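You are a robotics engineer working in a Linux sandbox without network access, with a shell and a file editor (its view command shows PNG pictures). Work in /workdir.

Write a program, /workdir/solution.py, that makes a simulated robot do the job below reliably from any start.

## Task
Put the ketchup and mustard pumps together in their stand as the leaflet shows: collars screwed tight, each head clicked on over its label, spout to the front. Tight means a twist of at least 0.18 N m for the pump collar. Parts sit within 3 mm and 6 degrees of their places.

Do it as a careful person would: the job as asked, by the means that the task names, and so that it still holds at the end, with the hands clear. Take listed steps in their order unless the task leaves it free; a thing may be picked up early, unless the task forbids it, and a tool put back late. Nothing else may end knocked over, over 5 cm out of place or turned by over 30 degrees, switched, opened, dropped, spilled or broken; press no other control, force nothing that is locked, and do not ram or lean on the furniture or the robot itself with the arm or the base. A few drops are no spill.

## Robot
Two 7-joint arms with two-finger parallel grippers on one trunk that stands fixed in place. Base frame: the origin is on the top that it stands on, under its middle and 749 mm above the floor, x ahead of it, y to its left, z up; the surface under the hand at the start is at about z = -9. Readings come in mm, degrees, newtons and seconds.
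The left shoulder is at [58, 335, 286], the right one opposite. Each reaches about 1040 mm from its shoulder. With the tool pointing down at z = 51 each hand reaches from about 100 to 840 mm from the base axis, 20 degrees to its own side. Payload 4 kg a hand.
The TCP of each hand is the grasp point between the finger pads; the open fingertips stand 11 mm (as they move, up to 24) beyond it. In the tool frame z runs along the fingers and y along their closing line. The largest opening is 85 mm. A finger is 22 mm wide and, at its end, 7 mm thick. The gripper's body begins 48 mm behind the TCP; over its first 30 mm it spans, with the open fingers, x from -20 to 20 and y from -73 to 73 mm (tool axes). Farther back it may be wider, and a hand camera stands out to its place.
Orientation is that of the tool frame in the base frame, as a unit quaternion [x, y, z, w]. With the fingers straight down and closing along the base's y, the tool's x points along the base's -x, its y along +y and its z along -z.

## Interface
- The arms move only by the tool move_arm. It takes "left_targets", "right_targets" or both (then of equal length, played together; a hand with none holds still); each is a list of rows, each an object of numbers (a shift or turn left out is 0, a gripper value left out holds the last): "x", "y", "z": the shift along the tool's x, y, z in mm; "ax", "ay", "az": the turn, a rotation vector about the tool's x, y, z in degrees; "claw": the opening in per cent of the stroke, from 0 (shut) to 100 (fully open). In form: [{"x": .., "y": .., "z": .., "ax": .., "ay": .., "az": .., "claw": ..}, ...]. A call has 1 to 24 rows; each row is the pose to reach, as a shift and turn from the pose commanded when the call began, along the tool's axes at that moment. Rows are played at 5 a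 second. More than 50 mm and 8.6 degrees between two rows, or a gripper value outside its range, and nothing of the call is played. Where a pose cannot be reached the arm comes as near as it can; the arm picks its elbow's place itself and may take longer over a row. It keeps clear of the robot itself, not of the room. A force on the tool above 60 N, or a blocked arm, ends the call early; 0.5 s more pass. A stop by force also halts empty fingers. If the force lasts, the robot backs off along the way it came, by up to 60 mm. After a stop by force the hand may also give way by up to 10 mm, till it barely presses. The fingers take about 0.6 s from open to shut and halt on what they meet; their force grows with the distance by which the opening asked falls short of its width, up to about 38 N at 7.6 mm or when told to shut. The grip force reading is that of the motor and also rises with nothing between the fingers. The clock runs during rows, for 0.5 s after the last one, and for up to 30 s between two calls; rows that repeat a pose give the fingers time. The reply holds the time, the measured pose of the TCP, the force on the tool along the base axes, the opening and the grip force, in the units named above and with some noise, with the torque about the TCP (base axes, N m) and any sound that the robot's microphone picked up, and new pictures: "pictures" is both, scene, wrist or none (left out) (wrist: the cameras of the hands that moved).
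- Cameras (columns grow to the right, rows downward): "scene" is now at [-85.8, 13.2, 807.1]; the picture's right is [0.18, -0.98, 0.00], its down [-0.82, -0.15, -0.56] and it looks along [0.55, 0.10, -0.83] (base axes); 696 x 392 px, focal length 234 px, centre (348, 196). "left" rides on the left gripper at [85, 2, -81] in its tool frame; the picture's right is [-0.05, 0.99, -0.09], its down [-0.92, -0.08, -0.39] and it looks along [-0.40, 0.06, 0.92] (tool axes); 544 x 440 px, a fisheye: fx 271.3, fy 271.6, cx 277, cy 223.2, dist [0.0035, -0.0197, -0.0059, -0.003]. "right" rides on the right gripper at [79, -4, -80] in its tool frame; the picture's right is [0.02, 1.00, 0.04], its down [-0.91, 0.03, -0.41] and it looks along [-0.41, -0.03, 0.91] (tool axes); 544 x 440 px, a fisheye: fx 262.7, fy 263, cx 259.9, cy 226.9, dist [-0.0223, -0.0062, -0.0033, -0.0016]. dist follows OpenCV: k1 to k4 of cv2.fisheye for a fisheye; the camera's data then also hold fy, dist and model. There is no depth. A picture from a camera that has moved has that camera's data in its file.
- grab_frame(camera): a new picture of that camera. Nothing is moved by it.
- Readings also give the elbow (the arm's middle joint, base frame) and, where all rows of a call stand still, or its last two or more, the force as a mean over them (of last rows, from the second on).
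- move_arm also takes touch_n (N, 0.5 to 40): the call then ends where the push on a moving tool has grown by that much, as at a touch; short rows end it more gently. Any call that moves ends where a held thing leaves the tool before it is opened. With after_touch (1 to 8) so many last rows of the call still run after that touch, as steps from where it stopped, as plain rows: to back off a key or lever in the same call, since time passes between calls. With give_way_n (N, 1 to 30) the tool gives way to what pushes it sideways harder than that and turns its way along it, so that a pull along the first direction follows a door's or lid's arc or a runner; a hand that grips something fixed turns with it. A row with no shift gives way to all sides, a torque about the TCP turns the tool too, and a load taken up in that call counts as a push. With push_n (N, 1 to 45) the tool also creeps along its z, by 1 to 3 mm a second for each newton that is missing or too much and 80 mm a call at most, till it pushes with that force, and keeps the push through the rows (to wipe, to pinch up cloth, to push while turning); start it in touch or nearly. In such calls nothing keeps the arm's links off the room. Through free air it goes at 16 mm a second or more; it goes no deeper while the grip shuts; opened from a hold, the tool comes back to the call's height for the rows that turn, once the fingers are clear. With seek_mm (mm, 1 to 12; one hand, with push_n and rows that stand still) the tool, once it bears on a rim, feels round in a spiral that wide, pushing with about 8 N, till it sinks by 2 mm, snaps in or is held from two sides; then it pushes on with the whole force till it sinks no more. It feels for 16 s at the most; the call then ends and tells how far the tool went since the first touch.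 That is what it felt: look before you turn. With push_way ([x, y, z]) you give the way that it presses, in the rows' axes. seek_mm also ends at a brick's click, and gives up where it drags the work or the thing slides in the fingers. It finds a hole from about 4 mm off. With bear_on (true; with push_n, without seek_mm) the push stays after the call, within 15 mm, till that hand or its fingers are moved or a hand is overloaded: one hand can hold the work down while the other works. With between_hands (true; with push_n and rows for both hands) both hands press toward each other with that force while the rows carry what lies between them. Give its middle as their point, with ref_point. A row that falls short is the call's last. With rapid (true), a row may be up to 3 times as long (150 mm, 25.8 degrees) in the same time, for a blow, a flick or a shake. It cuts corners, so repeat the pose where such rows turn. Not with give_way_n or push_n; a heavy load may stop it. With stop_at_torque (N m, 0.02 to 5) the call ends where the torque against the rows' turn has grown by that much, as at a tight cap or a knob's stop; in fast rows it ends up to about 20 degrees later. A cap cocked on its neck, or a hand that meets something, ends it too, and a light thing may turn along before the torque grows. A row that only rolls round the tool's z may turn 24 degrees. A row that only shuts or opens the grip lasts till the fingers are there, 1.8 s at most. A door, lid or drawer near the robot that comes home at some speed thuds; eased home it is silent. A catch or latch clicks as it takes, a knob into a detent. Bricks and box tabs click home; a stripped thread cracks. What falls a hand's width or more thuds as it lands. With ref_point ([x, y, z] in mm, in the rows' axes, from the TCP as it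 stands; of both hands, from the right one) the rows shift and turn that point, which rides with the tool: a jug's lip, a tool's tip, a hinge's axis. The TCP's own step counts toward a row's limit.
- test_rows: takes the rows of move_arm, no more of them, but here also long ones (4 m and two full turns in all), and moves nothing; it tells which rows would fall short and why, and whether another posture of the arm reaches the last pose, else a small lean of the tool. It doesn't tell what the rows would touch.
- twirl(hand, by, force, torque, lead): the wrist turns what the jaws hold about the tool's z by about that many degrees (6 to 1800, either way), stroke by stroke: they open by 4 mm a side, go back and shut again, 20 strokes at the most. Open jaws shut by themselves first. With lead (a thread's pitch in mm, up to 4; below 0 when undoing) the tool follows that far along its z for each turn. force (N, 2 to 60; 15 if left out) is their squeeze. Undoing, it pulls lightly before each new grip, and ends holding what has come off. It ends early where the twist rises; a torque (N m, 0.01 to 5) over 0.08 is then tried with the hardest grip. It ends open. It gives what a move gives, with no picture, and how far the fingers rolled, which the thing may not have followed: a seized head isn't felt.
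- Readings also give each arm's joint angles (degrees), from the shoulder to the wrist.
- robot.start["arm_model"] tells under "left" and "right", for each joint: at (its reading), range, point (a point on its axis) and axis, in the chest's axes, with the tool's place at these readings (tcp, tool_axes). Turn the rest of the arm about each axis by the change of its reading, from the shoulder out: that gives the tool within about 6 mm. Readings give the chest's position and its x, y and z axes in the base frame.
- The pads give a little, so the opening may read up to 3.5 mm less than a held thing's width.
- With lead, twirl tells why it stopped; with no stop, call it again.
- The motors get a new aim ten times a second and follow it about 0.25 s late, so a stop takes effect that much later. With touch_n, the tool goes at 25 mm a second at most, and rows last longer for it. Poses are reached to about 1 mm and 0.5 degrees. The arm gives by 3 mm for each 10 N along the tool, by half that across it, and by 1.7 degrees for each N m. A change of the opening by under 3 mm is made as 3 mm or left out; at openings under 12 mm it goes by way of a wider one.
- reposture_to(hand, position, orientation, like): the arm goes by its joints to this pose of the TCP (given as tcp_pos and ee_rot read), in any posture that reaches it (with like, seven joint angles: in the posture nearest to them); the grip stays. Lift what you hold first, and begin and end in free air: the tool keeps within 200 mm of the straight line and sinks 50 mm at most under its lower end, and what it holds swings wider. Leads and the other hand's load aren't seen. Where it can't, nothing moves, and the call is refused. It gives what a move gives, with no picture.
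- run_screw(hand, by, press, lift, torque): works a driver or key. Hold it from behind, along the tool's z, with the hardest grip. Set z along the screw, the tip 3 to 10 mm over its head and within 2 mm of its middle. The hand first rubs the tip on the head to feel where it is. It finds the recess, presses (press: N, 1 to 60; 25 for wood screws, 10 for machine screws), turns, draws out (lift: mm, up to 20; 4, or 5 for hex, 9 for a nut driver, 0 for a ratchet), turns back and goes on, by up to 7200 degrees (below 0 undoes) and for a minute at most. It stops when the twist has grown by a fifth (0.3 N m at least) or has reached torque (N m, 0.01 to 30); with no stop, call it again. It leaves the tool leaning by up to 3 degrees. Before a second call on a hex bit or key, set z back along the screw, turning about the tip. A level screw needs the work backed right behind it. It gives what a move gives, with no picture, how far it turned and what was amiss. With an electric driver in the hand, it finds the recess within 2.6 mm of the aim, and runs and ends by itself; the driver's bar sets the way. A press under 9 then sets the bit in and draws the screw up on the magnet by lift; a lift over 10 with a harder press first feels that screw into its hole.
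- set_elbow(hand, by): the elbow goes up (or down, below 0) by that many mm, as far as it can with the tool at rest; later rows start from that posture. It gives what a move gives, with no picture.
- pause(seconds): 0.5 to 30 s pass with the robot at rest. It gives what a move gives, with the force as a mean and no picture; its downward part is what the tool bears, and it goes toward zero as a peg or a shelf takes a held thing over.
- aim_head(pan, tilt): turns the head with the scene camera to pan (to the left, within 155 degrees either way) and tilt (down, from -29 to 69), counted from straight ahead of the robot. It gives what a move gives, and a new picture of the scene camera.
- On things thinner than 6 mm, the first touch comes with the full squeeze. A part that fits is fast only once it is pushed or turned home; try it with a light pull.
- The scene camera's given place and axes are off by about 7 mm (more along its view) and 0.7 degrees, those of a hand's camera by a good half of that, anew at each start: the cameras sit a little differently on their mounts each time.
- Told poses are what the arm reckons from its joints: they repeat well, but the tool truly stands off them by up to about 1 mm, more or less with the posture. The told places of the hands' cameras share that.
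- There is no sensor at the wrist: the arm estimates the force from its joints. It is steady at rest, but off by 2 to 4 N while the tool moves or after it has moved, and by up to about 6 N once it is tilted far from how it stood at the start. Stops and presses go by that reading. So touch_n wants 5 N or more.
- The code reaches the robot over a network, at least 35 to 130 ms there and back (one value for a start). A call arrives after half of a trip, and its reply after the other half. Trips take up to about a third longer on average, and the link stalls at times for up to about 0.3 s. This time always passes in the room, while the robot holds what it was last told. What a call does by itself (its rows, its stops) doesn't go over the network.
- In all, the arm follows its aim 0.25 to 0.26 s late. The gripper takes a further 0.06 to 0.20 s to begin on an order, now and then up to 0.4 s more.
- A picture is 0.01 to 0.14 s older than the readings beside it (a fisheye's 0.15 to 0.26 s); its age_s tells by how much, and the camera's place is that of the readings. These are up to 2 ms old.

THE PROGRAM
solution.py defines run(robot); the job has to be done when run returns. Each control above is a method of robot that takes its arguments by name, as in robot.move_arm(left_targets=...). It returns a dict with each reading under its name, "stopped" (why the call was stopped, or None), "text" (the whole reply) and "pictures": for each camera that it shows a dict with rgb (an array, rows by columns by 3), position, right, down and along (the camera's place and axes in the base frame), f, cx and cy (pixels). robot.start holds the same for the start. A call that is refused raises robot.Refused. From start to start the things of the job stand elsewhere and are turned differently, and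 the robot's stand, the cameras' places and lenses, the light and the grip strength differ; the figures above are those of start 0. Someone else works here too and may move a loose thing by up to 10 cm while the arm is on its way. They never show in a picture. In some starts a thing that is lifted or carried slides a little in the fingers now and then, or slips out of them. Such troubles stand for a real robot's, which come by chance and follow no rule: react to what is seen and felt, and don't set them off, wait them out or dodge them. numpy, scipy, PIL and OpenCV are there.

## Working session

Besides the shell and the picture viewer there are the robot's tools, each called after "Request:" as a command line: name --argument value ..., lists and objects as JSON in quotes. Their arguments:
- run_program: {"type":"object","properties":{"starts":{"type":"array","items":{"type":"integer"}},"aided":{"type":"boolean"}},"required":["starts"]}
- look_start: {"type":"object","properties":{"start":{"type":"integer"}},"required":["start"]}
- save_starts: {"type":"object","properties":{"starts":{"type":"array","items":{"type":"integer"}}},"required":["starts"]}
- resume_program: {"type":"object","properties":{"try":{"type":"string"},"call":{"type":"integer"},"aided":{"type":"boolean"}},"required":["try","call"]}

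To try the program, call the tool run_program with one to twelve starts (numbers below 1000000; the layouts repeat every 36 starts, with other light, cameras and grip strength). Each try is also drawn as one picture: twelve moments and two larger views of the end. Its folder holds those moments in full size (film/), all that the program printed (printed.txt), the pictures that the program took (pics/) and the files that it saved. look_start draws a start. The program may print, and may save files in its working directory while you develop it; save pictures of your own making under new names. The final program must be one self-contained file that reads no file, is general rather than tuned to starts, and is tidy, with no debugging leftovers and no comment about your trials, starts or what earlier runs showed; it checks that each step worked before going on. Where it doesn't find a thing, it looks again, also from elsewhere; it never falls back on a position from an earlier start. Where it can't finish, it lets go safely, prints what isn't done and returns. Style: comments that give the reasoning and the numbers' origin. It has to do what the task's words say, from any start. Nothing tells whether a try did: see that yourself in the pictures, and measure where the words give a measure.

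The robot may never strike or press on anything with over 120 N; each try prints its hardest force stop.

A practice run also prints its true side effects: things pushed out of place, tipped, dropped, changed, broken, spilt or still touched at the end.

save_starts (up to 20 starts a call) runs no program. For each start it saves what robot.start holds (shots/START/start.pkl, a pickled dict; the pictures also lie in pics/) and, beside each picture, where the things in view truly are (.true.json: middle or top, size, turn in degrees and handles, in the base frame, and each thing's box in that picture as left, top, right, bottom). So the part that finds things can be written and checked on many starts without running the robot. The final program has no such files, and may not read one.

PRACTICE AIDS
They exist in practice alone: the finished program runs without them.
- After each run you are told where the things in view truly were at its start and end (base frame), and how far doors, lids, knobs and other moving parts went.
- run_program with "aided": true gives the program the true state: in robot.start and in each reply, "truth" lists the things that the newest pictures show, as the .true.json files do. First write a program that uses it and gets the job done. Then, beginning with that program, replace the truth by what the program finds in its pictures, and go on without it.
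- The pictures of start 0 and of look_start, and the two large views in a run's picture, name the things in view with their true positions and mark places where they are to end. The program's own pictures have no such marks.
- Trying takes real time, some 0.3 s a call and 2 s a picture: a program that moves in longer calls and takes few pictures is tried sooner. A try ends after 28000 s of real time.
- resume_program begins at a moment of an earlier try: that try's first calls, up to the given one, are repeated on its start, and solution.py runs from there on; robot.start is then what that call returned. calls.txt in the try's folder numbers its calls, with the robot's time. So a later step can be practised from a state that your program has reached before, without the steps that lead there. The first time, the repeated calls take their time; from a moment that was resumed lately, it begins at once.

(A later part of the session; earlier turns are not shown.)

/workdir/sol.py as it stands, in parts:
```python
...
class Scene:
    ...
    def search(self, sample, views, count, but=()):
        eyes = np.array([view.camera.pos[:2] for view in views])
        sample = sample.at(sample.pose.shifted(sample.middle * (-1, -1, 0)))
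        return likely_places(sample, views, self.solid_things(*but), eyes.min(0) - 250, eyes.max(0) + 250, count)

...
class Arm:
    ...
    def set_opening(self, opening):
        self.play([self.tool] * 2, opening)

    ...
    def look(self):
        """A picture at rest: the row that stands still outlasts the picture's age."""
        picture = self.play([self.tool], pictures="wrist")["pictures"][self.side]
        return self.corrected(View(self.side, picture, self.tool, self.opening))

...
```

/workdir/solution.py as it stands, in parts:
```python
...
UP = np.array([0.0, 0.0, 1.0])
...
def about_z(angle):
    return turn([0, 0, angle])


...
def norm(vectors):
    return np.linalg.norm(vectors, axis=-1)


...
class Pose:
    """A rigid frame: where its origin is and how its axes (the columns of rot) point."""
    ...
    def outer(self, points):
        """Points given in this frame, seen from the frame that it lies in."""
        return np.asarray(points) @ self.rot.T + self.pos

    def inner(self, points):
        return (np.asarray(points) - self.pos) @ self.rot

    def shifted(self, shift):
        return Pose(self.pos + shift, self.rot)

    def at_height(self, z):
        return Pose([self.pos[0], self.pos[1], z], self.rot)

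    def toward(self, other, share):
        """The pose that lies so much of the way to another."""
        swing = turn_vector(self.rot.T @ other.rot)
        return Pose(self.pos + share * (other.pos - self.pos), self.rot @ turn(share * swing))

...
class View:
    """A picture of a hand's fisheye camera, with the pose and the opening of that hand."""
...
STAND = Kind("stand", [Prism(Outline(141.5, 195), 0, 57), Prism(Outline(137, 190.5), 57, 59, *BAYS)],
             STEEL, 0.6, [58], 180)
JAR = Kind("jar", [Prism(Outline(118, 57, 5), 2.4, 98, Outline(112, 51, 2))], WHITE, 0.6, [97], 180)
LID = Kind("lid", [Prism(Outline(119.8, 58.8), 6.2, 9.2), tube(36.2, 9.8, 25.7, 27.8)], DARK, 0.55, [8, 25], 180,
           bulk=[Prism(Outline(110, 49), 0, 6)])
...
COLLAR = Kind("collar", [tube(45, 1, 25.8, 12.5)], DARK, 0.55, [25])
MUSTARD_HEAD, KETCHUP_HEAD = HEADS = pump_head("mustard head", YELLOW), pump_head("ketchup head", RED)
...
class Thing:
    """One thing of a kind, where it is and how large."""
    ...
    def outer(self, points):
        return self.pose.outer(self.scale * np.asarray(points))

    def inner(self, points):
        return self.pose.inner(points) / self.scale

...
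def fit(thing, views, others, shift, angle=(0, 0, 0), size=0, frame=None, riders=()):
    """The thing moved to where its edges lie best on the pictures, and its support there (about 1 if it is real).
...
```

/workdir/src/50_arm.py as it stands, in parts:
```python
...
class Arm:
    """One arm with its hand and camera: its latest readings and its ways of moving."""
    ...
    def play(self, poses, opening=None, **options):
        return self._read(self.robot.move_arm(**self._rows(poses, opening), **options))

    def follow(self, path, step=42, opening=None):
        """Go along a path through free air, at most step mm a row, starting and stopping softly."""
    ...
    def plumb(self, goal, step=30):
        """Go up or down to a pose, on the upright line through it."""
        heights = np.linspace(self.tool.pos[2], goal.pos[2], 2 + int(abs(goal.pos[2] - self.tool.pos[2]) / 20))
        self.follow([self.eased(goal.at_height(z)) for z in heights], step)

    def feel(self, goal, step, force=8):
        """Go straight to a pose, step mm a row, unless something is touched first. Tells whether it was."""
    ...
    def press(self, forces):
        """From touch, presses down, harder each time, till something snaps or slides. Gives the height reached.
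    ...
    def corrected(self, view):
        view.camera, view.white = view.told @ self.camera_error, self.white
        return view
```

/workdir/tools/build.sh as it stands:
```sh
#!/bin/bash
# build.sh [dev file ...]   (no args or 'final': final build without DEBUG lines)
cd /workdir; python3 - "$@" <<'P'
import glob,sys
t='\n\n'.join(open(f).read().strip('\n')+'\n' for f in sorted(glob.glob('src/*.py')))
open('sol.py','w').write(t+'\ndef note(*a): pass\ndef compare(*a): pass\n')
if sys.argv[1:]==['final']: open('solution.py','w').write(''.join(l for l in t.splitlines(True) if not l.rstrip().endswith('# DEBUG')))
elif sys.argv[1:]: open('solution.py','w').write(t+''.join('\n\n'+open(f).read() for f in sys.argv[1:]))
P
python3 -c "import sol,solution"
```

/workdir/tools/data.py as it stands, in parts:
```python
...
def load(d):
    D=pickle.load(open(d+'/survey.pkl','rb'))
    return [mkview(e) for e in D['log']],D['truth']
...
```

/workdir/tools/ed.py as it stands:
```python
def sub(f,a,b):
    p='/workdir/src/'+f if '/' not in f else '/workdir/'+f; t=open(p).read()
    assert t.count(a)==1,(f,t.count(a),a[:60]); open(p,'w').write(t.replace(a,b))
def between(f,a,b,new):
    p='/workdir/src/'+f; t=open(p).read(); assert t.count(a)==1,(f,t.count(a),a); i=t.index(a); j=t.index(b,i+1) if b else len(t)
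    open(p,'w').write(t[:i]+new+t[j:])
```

```bash
cd /workdir; cat > tools/hist_off.py <<'E'
# hist_off.py RUNNO.. : mean forward / sd lateral offset of parts at the end of each stage
import sys,glob,pickle,re,numpy as np,collections
np.set_printoptions(precision=2,suppress=True,linewidth=200)
A=collections.defaultdict(list)
for no in sys.argv[1:]:
  for d in sorted(glob.glob(f'/workdir/runs/{no}_*')):
    if 'put together' not in open(d+'/printed.txt').read(): continue
    L=pickle.load(open(d+'/log.pkl','rb')); T=[(n,k) for n,_,_,r in L['calls'] if r.get('pictures') for k in r.get('truth') or [] if 'centre' in k]
    st=[k for n,k in T if 'stand' in k['name']]; s=st[0]
    sc=np.mean([max(s['size'])/196,next(k['size'][2]/120 for n,k in T if 'barrel' in k['name'])])
    u=np.array([np.cos(np.radians(s['yaw'])),np.sin(np.radians(s['yaw']))]); f=np.array([u[1],-u[0]])
    ev=[]; n=0; pos=None
    for l in open(d+'/log.txt'):
        if l[0].isdigit(): n=int(l.split()[0]); m=re.search(r'\[([-\d.]+), ([-\d.]+), [-\d.]+\] w',l); pos=np.array([float(m[1]),float(m[2])])
        elif m:=re.search(r'SEATED (?:\w+ )?(jar|lid|barrel|plunger|collar|head)|(rolled)|(press_home)|(CENTRED)',l):
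            nm=next(g for g in m.groups() if g); ev.append((nm,n+8*(nm in('rolled','press_home')),np.sign((pos-s['centre'][:2])@u)))
    for nm,n1,sg in ev:
        last={}
        for n,k in T:
            p=np.array(k['centre'],float)-s['centre']; q=k['name'].split()[-1]
            if n1-8<=n<=n1 and abs(p[:2]@f)<60 and 30<sg*(p[:2]@u)<70: last[q]=[p[:2]@f-37.5*sc*(q=='head'),p[:2]@u-sg*49.2*sc,k['tilt']]
        for q,v in last.items(): A[nm,q].append(v)
for nm in('jar','lid','barrel','plunger','collar','rolled','head','press_home','CENTRED'):
    print('%-10s'%nm,' | '.join('%s f%+.1f±%.1f l±%.1f t%.1f'%(q[:4],np.mean(v,0)[0],np.std(v,0)[0],np.sqrt(np.mean(np.square(v),0))[1],np.mean(v,0)[2]) for q in('jar','lid','barrel','plunger','head') if (v:=A.get((nm,q)))))
E
python3 tools/hist_off.py 025 029 031
```

```text
jar        jar f+0.3±0.6 l±0.8 t0.0
lid        jar f+0.3±0.5 l±0.8 t0.0 | lid f+0.2±0.8 l±0.9 t0.0
barrel     jar f+0.3±0.6 l±0.8 t0.0 | lid f+0.3±0.7 l±0.9 t0.0 | barr f+0.2±0.9 l±1.1 t0.0
plunger    jar f+0.3±0.6 l±0.8 t0.0 | lid f+0.5±0.9 l±0.8 t0.0 | barr f+0.5±1.0 l±1.1 t0.0 | plun f+0.5±1.1 l±1.1 t0.0
collar     jar f+0.3±0.7 l±0.8 t0.0 | lid f+0.2±0.9 l±1.0 t0.0 | barr f+0.3±1.2 l±1.3 t0.0 | plun f+0.2±1.2 l±1.3 t0.0
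rolled     jar f+0.0±0.6 l±0.6 t0.0 | lid f-0.0±0.8 l±0.6 t0.0 | barr f-0.1±0.9 l±0.7 t0.0 | plun f-0.1±1.0 l±0.7 t0.0
head       jar f+0.3±0.7 l±0.6 t0.0 | lid f+0.4±0.9 l±0.8 t0.0 | barr f+0.3±1.1 l±0.9 t0.0 | plun f+0.9±1.0 l±0.9 t1.2 | head f+1.8±1.0 l±1.6 t1.8
press_home jar f+0.6±0.5 l±0.6 t0.0 | lid f+0.9±0.7 l±0.7 t0.0 | barr f+0.9±0.9 l±0.9 t0.0 | plun f+1.5±0.8 l±0.8 t1.2 | head f+2.1±0.8 l±1.6 t1.1
CENTRED    
```

```bash
cd /workdir && tail -5 runs/031_start93/calls.txt && python3 - <<'E'
import sys,pickle; sys.path.insert(0,'tools')
from ed import *
between('50_arm.py','    def press(self, forces):','        for force in forces:','''    def press(self, forces, drag=(0, 0, 0)):
        """From touch, presses down, harder each time, till something snaps or slides. Gives the height reached.

        drag: how far to take the pressed thing along sideways.
        Under load the arm gives outward, by 3 mm at 45 N, so each push aims anew at where it should be.
        """
        start, drifts = self.tool.shifted(drag), [np.array(drag)]   # the drag itself is no drift

        def push(force, aside=(0, 0, 0)):
            drifts.append(self.tool.pos - start.pos)
            goal = start.shifted(aside).at_height(self.tool.pos[2])
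            self.play([self.tool.toward(goal, min(row / 3, 1)) for row in range(1, 9)],
                      push_n=force, push_way=(-UP @ self.tool.rot).tolist())

''')
L=pickle.load(open('runs/031_start93/log.pkl','rb')); a=L['arms']['right']
open('dev/centre.py','w').write('''
def note(*a): pass
compare=note
np.set_printoptions(suppress=True,precision=1)
def run(robot):
    arm=Arm(robot,'right'); arm.camera_error=Pose(%r,np.array(%r)); arm.white=np.array(%r,np.float32)
    F=Pose([398.3,-86.6,-7],about_z(34.2)); sc=.984; bay=F.outer([0,-49.2*sc,0]); top=arm.tool
    T={k:Thing(k,Pose(bay+z*sc*UP,F.rot),sc) for k,z in((JAR,6),(LID,98),(COLLAR,113),(KETCHUP_HEAD,165))}; T[STAND]=Thing(STAND,F,sc)
    def show(tag):
        arm.follow([top]); r=arm.play([arm.tool],pictures='wrist'); v=arm.corrected(View('right',r['pictures']['right'],arm.tool,arm.opening)); o=[]
        for k in r['truth']:
            if 'centre' in k and norm((np.array(k['centre'])-bay)[:2])<42 and k['name'].split()[-1] in('jar','lid','head'): o.append('%%s %%s t%%d'%%(k['name'].split()[-1],(F.inner(k['centre'])-F.inner(bay)-[37.5*sc*('head' in k['name']),0,0])[:2],k['tilt']))
        for k in (STAND,LID,KETCHUP_HEAD):
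            t,s=fit(T[k],[v],[x for x in T.values() if x is not T[k]],(1.5,1.5,0),(0,0,1)); o.append('seen %%s %%s'%%(k.name[:3],T[k].pose.inner(t.pose.pos)[:2]))
        print(tag,' '.join(o))
    show('before')
    for forces,d in (([20,28],(-2.5,0)),([20,28],(-2.5,0)),([20,28],(2,0)),([12,12],(-3,0)),([12,12],(-3,0)),([20,28],(-1,1.5)),([20,28],(-1,-2))):
        arm.plumb(top.at_height(216)); arm.feel(top.at_height(195),1.5); p0=arm.tool.pos
        arm.press(forces,F.rot@[*d,0]); p1=arm.tool.pos; arm.plumb(arm.tool.shifted(40*UP)); show('%%s %%s went %%s'%%(forces[-1],d,((p1-p0)@F.rot)[:2]))
'''%(a[0].tolist(),a[1].tolist(),a[2].tolist()))
E
tools/build.sh dev/centre.py
```

```text
667 1013.2 s test_rows
668 1014.9 s move_arm
669 1015.6 s move_arm
670 1015.8 s test_rows
671 1019.5 s move_arm
```

Request:
resume_program --try "031_start93" --call 669 --aided true

```text
start 93: the program ran to its end; ended at 1124 s after 80 calls; force stops 0; side effects: none; picture: runs/033_start93/film.png
truly, at the start (base frame, mm): sauce jar middle [615.0, -319.0, 45.0], turned -58.0 degrees; pump lid middle [573.0, -231.0, 10.0], turned -50.0 degrees; pump barrel middle [630.0, -89.0, 52.0], turned 18.0 degrees; pump spring middle [673.0, -263.0, 26.0], turned -50.0 degrees; pump plunger middle [673.0, -228.0, 44.0], turned 74.0 degrees; sauce jar middle [170.0, 183.0, 45.0], turned -53.0 degrees; pump lid middle [230.0, 102.0, 10.0], turned -94.0 degrees; pump barrel middle [285.0, 15.0, 52.0], turned -39.0 degrees; pump spring middle [199.0, 296.0, 22.0], turned -62.0 degrees; pump plunger middle [286.0, 198.0, 44.0], turned -110.0 degrees; pump collar middle [730.0, -214.0, 10.0], turned 138.0 degrees; ketchup pump head middle [771.0, -333.0, 6.0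], turned 123.0 degrees; pump collar middle [349.0, 219.0, 10.0], turned 73.0 degrees; mustard pump head middle [268.0, 266.0, 15.0], turned 127.0 degrees; sauce pump stand middle [398.0, -87.0, 22.0], turned 124.0 degrees; mustard pump tray middle [256.0, 175.0, 7.0], turned 127.0 degrees
truly, at the end (base frame, mm): sauce jar middle [426.0, -127.0, 48.0], turned -56.0 degrees; pump lid middle [427.0, -126.0, 102.0], turned -56.0 degrees; pump barrel middle [427.0, -126.0, 67.0], turned 20.0 degrees; pump spring middle [427.0, -125.0, 42.0], turned -80.0 degrees; pump plunger middle [373.0, -47.0, 119.0], turned 111.0 degrees; sauce jar middle [372.0, -47.0, 48.0], turned -55.0 degrees; pump lid middle [372.0, -47.0, 102.0], turned -55.0 degrees; pump barrel middle [373.0, -47.0, 67.0], turned -36.0 degrees; pump spring middle [372.0, -48.0, 42.0], turned -98.0 degrees; pump plunger middle [427.0, -126.0, 119.0], turned -134.0 degrees; pump collar middle [372.0, -47.0, 117.0], turned -121.0 degrees; ketchup pump head middle [458.0, -104.0, 169.0], turned 125.0 degrees; pump collar middle [427.0, -126.0, 117.0], turned 162.0 degrees; mustard pump head middle [404.0, -25.0, 169.0], turned 125.0 degrees; sauce pump stand middle [398.0, -87.0, 22.0], turned 124.0 degrees; ketchup pump tray middle [642.0, -250.0, 7.0], turned 124.0 degrees
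before jar [0.8 0.3] t0 lid [0.8 0.3] t0 head [1.9 1. ] t0 seen sta [-0.6 -0.1] seen lid [ 1.2 -0.2] seen ket [ 2.3 -0.2]
28 (-2.5, 0) went [-2.3  0.1] jar [0.8 0.3] t0 lid [0.8 0.3] t0 head [1.9 1. ] t1 seen sta [-0.8 -0.2] seen lid [ 0.9 -0.3] seen ket [ 2.2 -0. ]
28 (-2.5, 0) went [-1.8 -0.6] jar [0.8 0.3] t0 lid [0.8 0.3] t0 head [1.9 1. ] t0 seen sta [-0.6 -0.2] seen lid [ 1.1 -0.3] seen ket [ 1.8 -0.5]
28 (2, 0) went [ 1.6 -0.2] jar [0.8 0.3] t0 lid [0.8 0.3] t0 head [2.7 0.5] t1 seen sta [-0.5 -0.2] seen lid [ 1.4 -0.5] seen ket [ 2.6 -0.6]
12 (-3, 0) went [-2.7  0.5] jar [0.8 0.3] t0 lid [0.8 0.3] t0 head [2.7 0.5] t1 seen sta [-0.6  0.1] seen lid [ 1.1 -0.3] seen ket [ 2.3 -0.4]
12 (-3, 0) went [-3.  -0.5] jar [ 0.2 -0.6] t0 lid [0.8 0.3] t0 head [2.7 0.5] t1 seen sta [-0.8 -0.1] seen lid [ 1.  -0.5] seen ket [ 2.3 -0.6]
28 (-1, 1.5) went [-0.9  1.2] jar [0.8 0.3] t0 lid [0.8 0.3] t0 head [1.9 1. ] t0 seen sta [-0.6 -0. ] seen lid [ 1.2 -0.4] seen ket [ 2.1 -0.5]
28 (-1, -2) went [-1.  -1.6] jar [ 0.2 -0.6] t0 lid [ 1.6 -0.3] t0 head [2.7 0.5] t1 seen sta [-0.6  0. ] seen lid [ 1.3 -0.7] seen ket [ 2.1 -0.8]
```

```bash
cd /workdir && python3 - <<'E'
import re
s=open('solution_032.py').read(); a=s.index('    def press(self, forces):'); b=s.index('        for force in forces:',a)
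import sys; sys.path.insert(0,'tools')
from ed import *
between('50_arm.py','    def press(self, forces, drag','        for force in forces:',s[a:b])
E
tools/build.sh final; cmp solution.py solution_032.py && echo same
cat > /tmp/seq.py <<'E'
import sys,glob,pickle,re,numpy as np
for d in sorted(glob.glob('/workdir/runs/031_*')+glob.glob('/workdir/runs/029_start6*')):
    L=pickle.load(open(d+'/log.pkl','rb')); T=[(n,k) for n,_,_,r in L['calls'] if r.get('pictures') for k in r.get('truth') or [] if 'centre' in k]
    s=[k for n,k in T if 'stand' in k['name']][0]; u=np.array([np.cos(np.radians(s['yaw'])),np.sin(np.radians(s['yaw']))]); f=np.array([u[1],-u[0]])
    ev=[]
    for l in open(d+'/log.txt'):
        if l[0].isdigit(): n=int(l.split()[0]); side=l.split()[2]; m=re.search(r'\[([-\d.]+), ([-\d.]+), [-\d.]+\] w',l); pos=np.array([float(m[1]),float(m[2])])
        elif m:=re.search(r'set in (?:\w+ )?(lid|barrel|collar|head)|(rolled)|(press_home)',l): ev.append((n,next(g for g in m.groups() if g)[:4].upper()+side+'%+.1f'%((pos-s['centre'][:2])@f),np.sign((pos-s['centre'][:2])@u)))
    for sg in(-1,1):
        o=[(n,e) for n,e,g in ev if g==sg]; last={}
        for n,k in T:
            p=np.array(k['centre'][:2],float)-s['centre'][:2]; q=k['name'].split()[-1]
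            if q in('jar','lid') and abs(p@f)<5 and 40<sg*(p@u)<60 and k['centre'][2]-s['centre'][2]<{'jar':30,'lid':86}[q] and last.get(q)!=round(p@f,1): last[q]=round(p@f,1); o.append((n,'%s%+.1f'%(q[0],p@f)))
        print(d[-3:],' '.join(e for n,e in sorted(o)))
E
python3 /tmp/seq.py | cut -c1-230 | head -18
```

```text
same
t63 j+0.3 LIDr-1.0 l+0.4 BARRr+0.7 l+1.4 COLLl+1.6 j+1.4 ROLLl+0.5 j+0.3 l-0.7 HEADr-0.7 l+0.3 PRESr+1.1
t63 j+1.6 LIDl+1.4 l+1.6 BARRl+1.6 COLLr+1.8 ROLLr+0.0 j+0.6 HEADl+2.8 j+1.6 PRESl+3.7
t64 j+0.0 LIDl+1.1 l+0.1 BARRr+0.6 l+1.1 COLLl+0.6 l+0.0 ROLLl-0.6 HEADr+1.3 j+1.0 l+0.9 PRESr+3.1 l+1.9
t64 j+1.1 LIDl+1.6 l+2.0 BARRl+1.0 l+0.9 COLLl+0.9 j+0.9 l+0.8 ROLLl-0.6 j-0.0 l-0.0 HEADl+0.4 PRESl+2.9 j+0.9 l+0.9
t65 j-0.1 LIDr+0.5 l-0.1 BARRr-3.7 j+0.6 l+1.3 COLLr+1.8 j+1.3 ROLLr+0.5 j+0.6 HEADr-1.3 j+1.3 l+0.6 PRESr+3.1
t65 j+0.1 LIDr+0.2 l-0.6 BARRl+4.6 l+0.1 COLLl+0.2 l+0.9 ROLLl-0.6 j-0.6 l-0.6 HEADr+2.8 j+0.8 l+1.6 PRESr+3.2
129 j+1.4 LIDr+0.7 j+0.8 l+0.8 BARRr+0.3 COLLl+1.1 l+1.1 ROLLl+0.8 l+0.8 HEADr+1.2 l+1.7 PRESr+3.7
129 j+0.3 LIDr+0.6 l+0.3 BARRl+0.4 l+0.8 COLLr+1.1 j+0.8 ROLLr-0.7 j-0.6 l-0.6 HEADr+0.3 j-0.0 l+0.5 PRESr+2.9 l+1.4
130 j+0.6 LIDr-0.6 l-0.1 BARRl+0.6 l+0.6 l-0.1 COLLr-0.2 j-0.1 ROLLr-1.3 j-0.8 l-0.8 HEADr+0.7 j+0.6 l-0.1 PRESr+1.7 l+0.6
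130 j-0.6 LIDr+0.2 j-0.5 l-0.5 BARRr-0.9 COLLr-0.3 ROLLr-0.5 j+0.1 l-1.3 HEADr+1.1 l+0.1 PRESr+2.6
t58 j+0.6 LIDr+1.0 l+0.6 BARRl+1.5 l+1.4 COLLr+1.2 l+0.7 ROLLr-1.0 j-0.0 l-0.0 HEADr+0.1 l+0.7 PRESr+2.3 j+0.7 l+1.4
t58 j+0.1 LIDr-0.0 j-0.5 l-0.5 BARRr-0.3 l+0.2 COLLr+0.4 j+0.2 ROLLr+0.2 j+0.1 l+0.1 HEADr+1.7 l+1.5 PRESr+3.9
t62 j-0.2 LIDr-0.2 l-0.2 BARRl-0.2 l+0.4 l-0.2 l-1.0 COLLr-1.0 l-0.3 ROLLr-0.6 j-0.9 l-0.9 HEADr+0.5 j+0.5 l-0.2 PRESr+2.2 l+0.5
t62 j+0.2 LIDr+1.8 j+1.0 l+1.0 BARRr-0.0 COLLr+1.2 l+0.3 ROLLr+1.2 j+0.2 l+1.0 HEADr+1.4 j+1.0 l+0.2 PRESr+2.9 l+1.0
t93 j+0.6 LIDr+2.2 j+0.0 l-0.3 BARRr-0.3 l+0.6 COLLl+0.4 ROLLl+0.6 j+1.4 l+1.4 j+0.8 j+1.4 HEADr+2.1 PRESr+3.0
t93 j-0.0 LIDr+1.1 l-0.0 BARRl+0.1 l+0.8 COLLr+1.6 j+0.8 ROLLr+1.0 j-0.0 HEADr+1.0 j+0.8 PRESr+3.0
t94 j-0.1 LIDr+1.6 l+0.6 BARRl+0.8 l-0.8 COLLr-1.2 ROLLr-0.7 j-0.0 HEADr+0.1 j+0.6 l+0.6 PRESr+2.5
t94 j-0.6 LIDr+0.4 l-0.6 BARRr-0.4 l-0.5 COLLr-0.3 j-0.5 l-1.3 ROLLr-0.4 j+0.1 l-0.5 HEADr+0.6 l+0.1 PRESr+2.5
```

```bash
cd /workdir && python3 - <<'E'
s=open('dev/centre.py').read(); a=s.index("    for forces,d in")
s=s[:a]+'''    for d in ((-2,0),(-2,0),(-2,0),(2,0),(2,0),(-2,1.5),(0,-1.5),(-1,0)):
        arm.set_opening(48.5); v=arm.look(); h=fit(T[KETCHUP_HEAD],[v],[],(1.5,1.5,0),(0,0,1))[0]; g=Pose(h.pose.pos,top.rot)
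        arm.plumb(g.at_height(212)); arm.feel(g.at_height(188),4); arm.set_opening(0); p0=arm.tool.pos
        arm.follow([arm.tool.shifted(F.rot@[*d,0])]); p1=arm.tool.pos; arm.set_opening(48.5); arm.plumb(arm.tool.shifted(40*UP)); show('%s went %s'%(d,((p1-p0)@F.rot)[:2]))
'''
open('dev/centre.py','w').write(s)
E
tools/build.sh dev/centre.py
```

```text
(no output)
```

Request:
resume_program --try "031_start93" --call 669 --aided true

```text
start 93: the program ran to its end; ended at 1130 s after 115 calls; force stops 0; side effects: none; picture: runs/034_start93/film.png
truly, at the start (base frame, mm): sauce jar middle [615.0, -319.0, 45.0], turned -58.0 degrees; pump lid middle [573.0, -231.0, 10.0], turned -50.0 degrees; pump barrel middle [630.0, -89.0, 52.0], turned 18.0 degrees; pump spring middle [673.0, -263.0, 26.0], turned -50.0 degrees; pump plunger middle [673.0, -228.0, 44.0], turned 74.0 degrees; sauce jar middle [170.0, 183.0, 45.0], turned -53.0 degrees; pump lid middle [230.0, 102.0, 10.0], turned -94.0 degrees; pump barrel middle [285.0, 15.0, 52.0], turned -39.0 degrees; pump spring middle [199.0, 296.0, 22.0], turned -62.0 degrees; pump plunger middle [286.0, 198.0, 44.0], turned -110.0 degrees; pump collar middle [730.0, -214.0, 10.0], turned 138.0 degrees; ketchup pump head middle [771.0, -333.0, 6.0], turned 123.0 degrees; pump collar middle [349.0, 219.0, 10.0], turned 73.0 degrees; mustard pump head middle [268.0, 266.0, 15.0], turned 127.0 degrees; sauce pump stand middle [398.0, -87.0, 22.0], turned 124.0 degrees; mustard pump tray middle [256.0, 175.0, 7.0], turned 127.0 degrees
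truly, at the end (base frame, mm): sauce jar middle [426.0, -126.0, 48.0], turned -56.0 degrees; pump lid middle [425.0, -127.0, 102.0], turned -56.0 degrees; pump plunger middle [373.0, -47.0, 119.0], turned 111.0 degrees; sauce jar middle [372.0, -47.0, 48.0], turned -55.0 degrees; pump lid middle [372.0, -47.0, 102.0], turned -55.0 degrees; pump plunger middle [426.0, -127.0, 119.0], turned -135.0 degrees; pump collar middle [372.0, -47.0, 117.0], turned -121.0 degrees; ketchup pump head middle [456.0, -105.0, 169.0], turned 125.0 degrees; pump collar middle [425.0, -127.0, 117.0], turned 162.0 degrees; mustard pump head middle [404.0, -25.0, 169.0], turned 125.0 degrees; sauce pump stand middle [398.0, -87.0, 22.0], turned 124.0 degrees; ketchup pump tray middle [642.0, -250.0, 7.0], turned 124.0 degrees; sauce pump leaflet middle [336.0, -467.0, 125.0], turned 146.0 degrees
before jar [0.8 0.3] t0 lid [0.8 0.3] t0 head [1.9 1. ] t0 seen sta [-0.6 -0. ] seen lid [ 1.3 -0.1] seen ket [ 2.4 -0.1]
(-2, 0) went [-1.1 -0.1] jar [0.8 0.3] t0 lid [-0.1  0.8] t0 head [0.5 0.8] t0 seen sta [-0.7 -0. ] seen lid [-0.2 -0.1] seen ket [ 1.  -0.1]
(-2, 0) went [-1.5  0.1] jar [0.8 0.3] t0 lid [-0.1  0.8] t0 head [1.  1.6] t1 seen sta [-0.5 -0.1] seen lid [-0.  -0.2] seen ket [ 1.4 -0.1]
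(-2, 0) went [-1.8  0. ] jar [0.8 0.3] t0 lid [-0.6 -0. ] t0 head [0.5 0.8] t2 seen sta [-0.8 -0.1] seen lid [-0.4 -0.3] seen ket [ 1.  -0.6]
(2, 0) went [1.8 0.3] jar [0.8 0.3] t0 lid [0.8 0.3] t0 head [2.7 0.5] t2 seen sta [-0.7  0. ] seen lid [ 1.2 -0.1] seen ket [ 2.5 -0.2]
(2, 0) went [1.  0.2] jar [0.8 0.3] t0 lid [0.8 0.3] t0 head [1.9 1. ] t1 seen sta [-0.9  0.2] seen lid [0.2 0.1] seen ket [ 1.4 -0.1]
(-2, 1.5) went [-1.3  1.6] jar [-0.1  0.8] t0 lid [-0.1  0.8] t0 head [1.  1.6] t2 seen sta [-0.8 -0.1] seen lid [-0.5  0.4] seen ket [0.8 0.5]
(0, -1.5) went [-0.1 -1.2] jar [0.8 0.3] t0 lid [-0.1  0.8] t0 head [0.5 0.8] t2 seen sta [-0.4 -0.1] seen lid [ 0.  -0.1] seen ket [ 1.5 -0.4]
(-1, 0) went [-0.4 -0.6] jar [0.8 0.3] t0 lid [-0.6 -0. ] t0 head [0.5 0.8] t2 seen sta [-0.5  0.1] seen lid [-0.3 -0.2] seen ket [ 1.  -0.5]
```

```bash
cd /workdir && ls && wc -l src/*.py
```

```text
calibs.pkl
dev
m.png
m2.png
pics
runs
shots
sol.py
solution.py
solution_026.py
solution_032.py
src
start0
tools
   121 src/00_head.py
    41 src/05_hand.py
    91 src/10_view.py
    94 src/15_calib.py
    89 src/20_shapes.py
   161 src/25_things.py
   106 src/30_fit.py
    80 src/35_find.py
   242 src/40_scene.py
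   202 src/50_arm.py
   249 src/60_plan.py
   473 src/70_job.py
  1949 total
```

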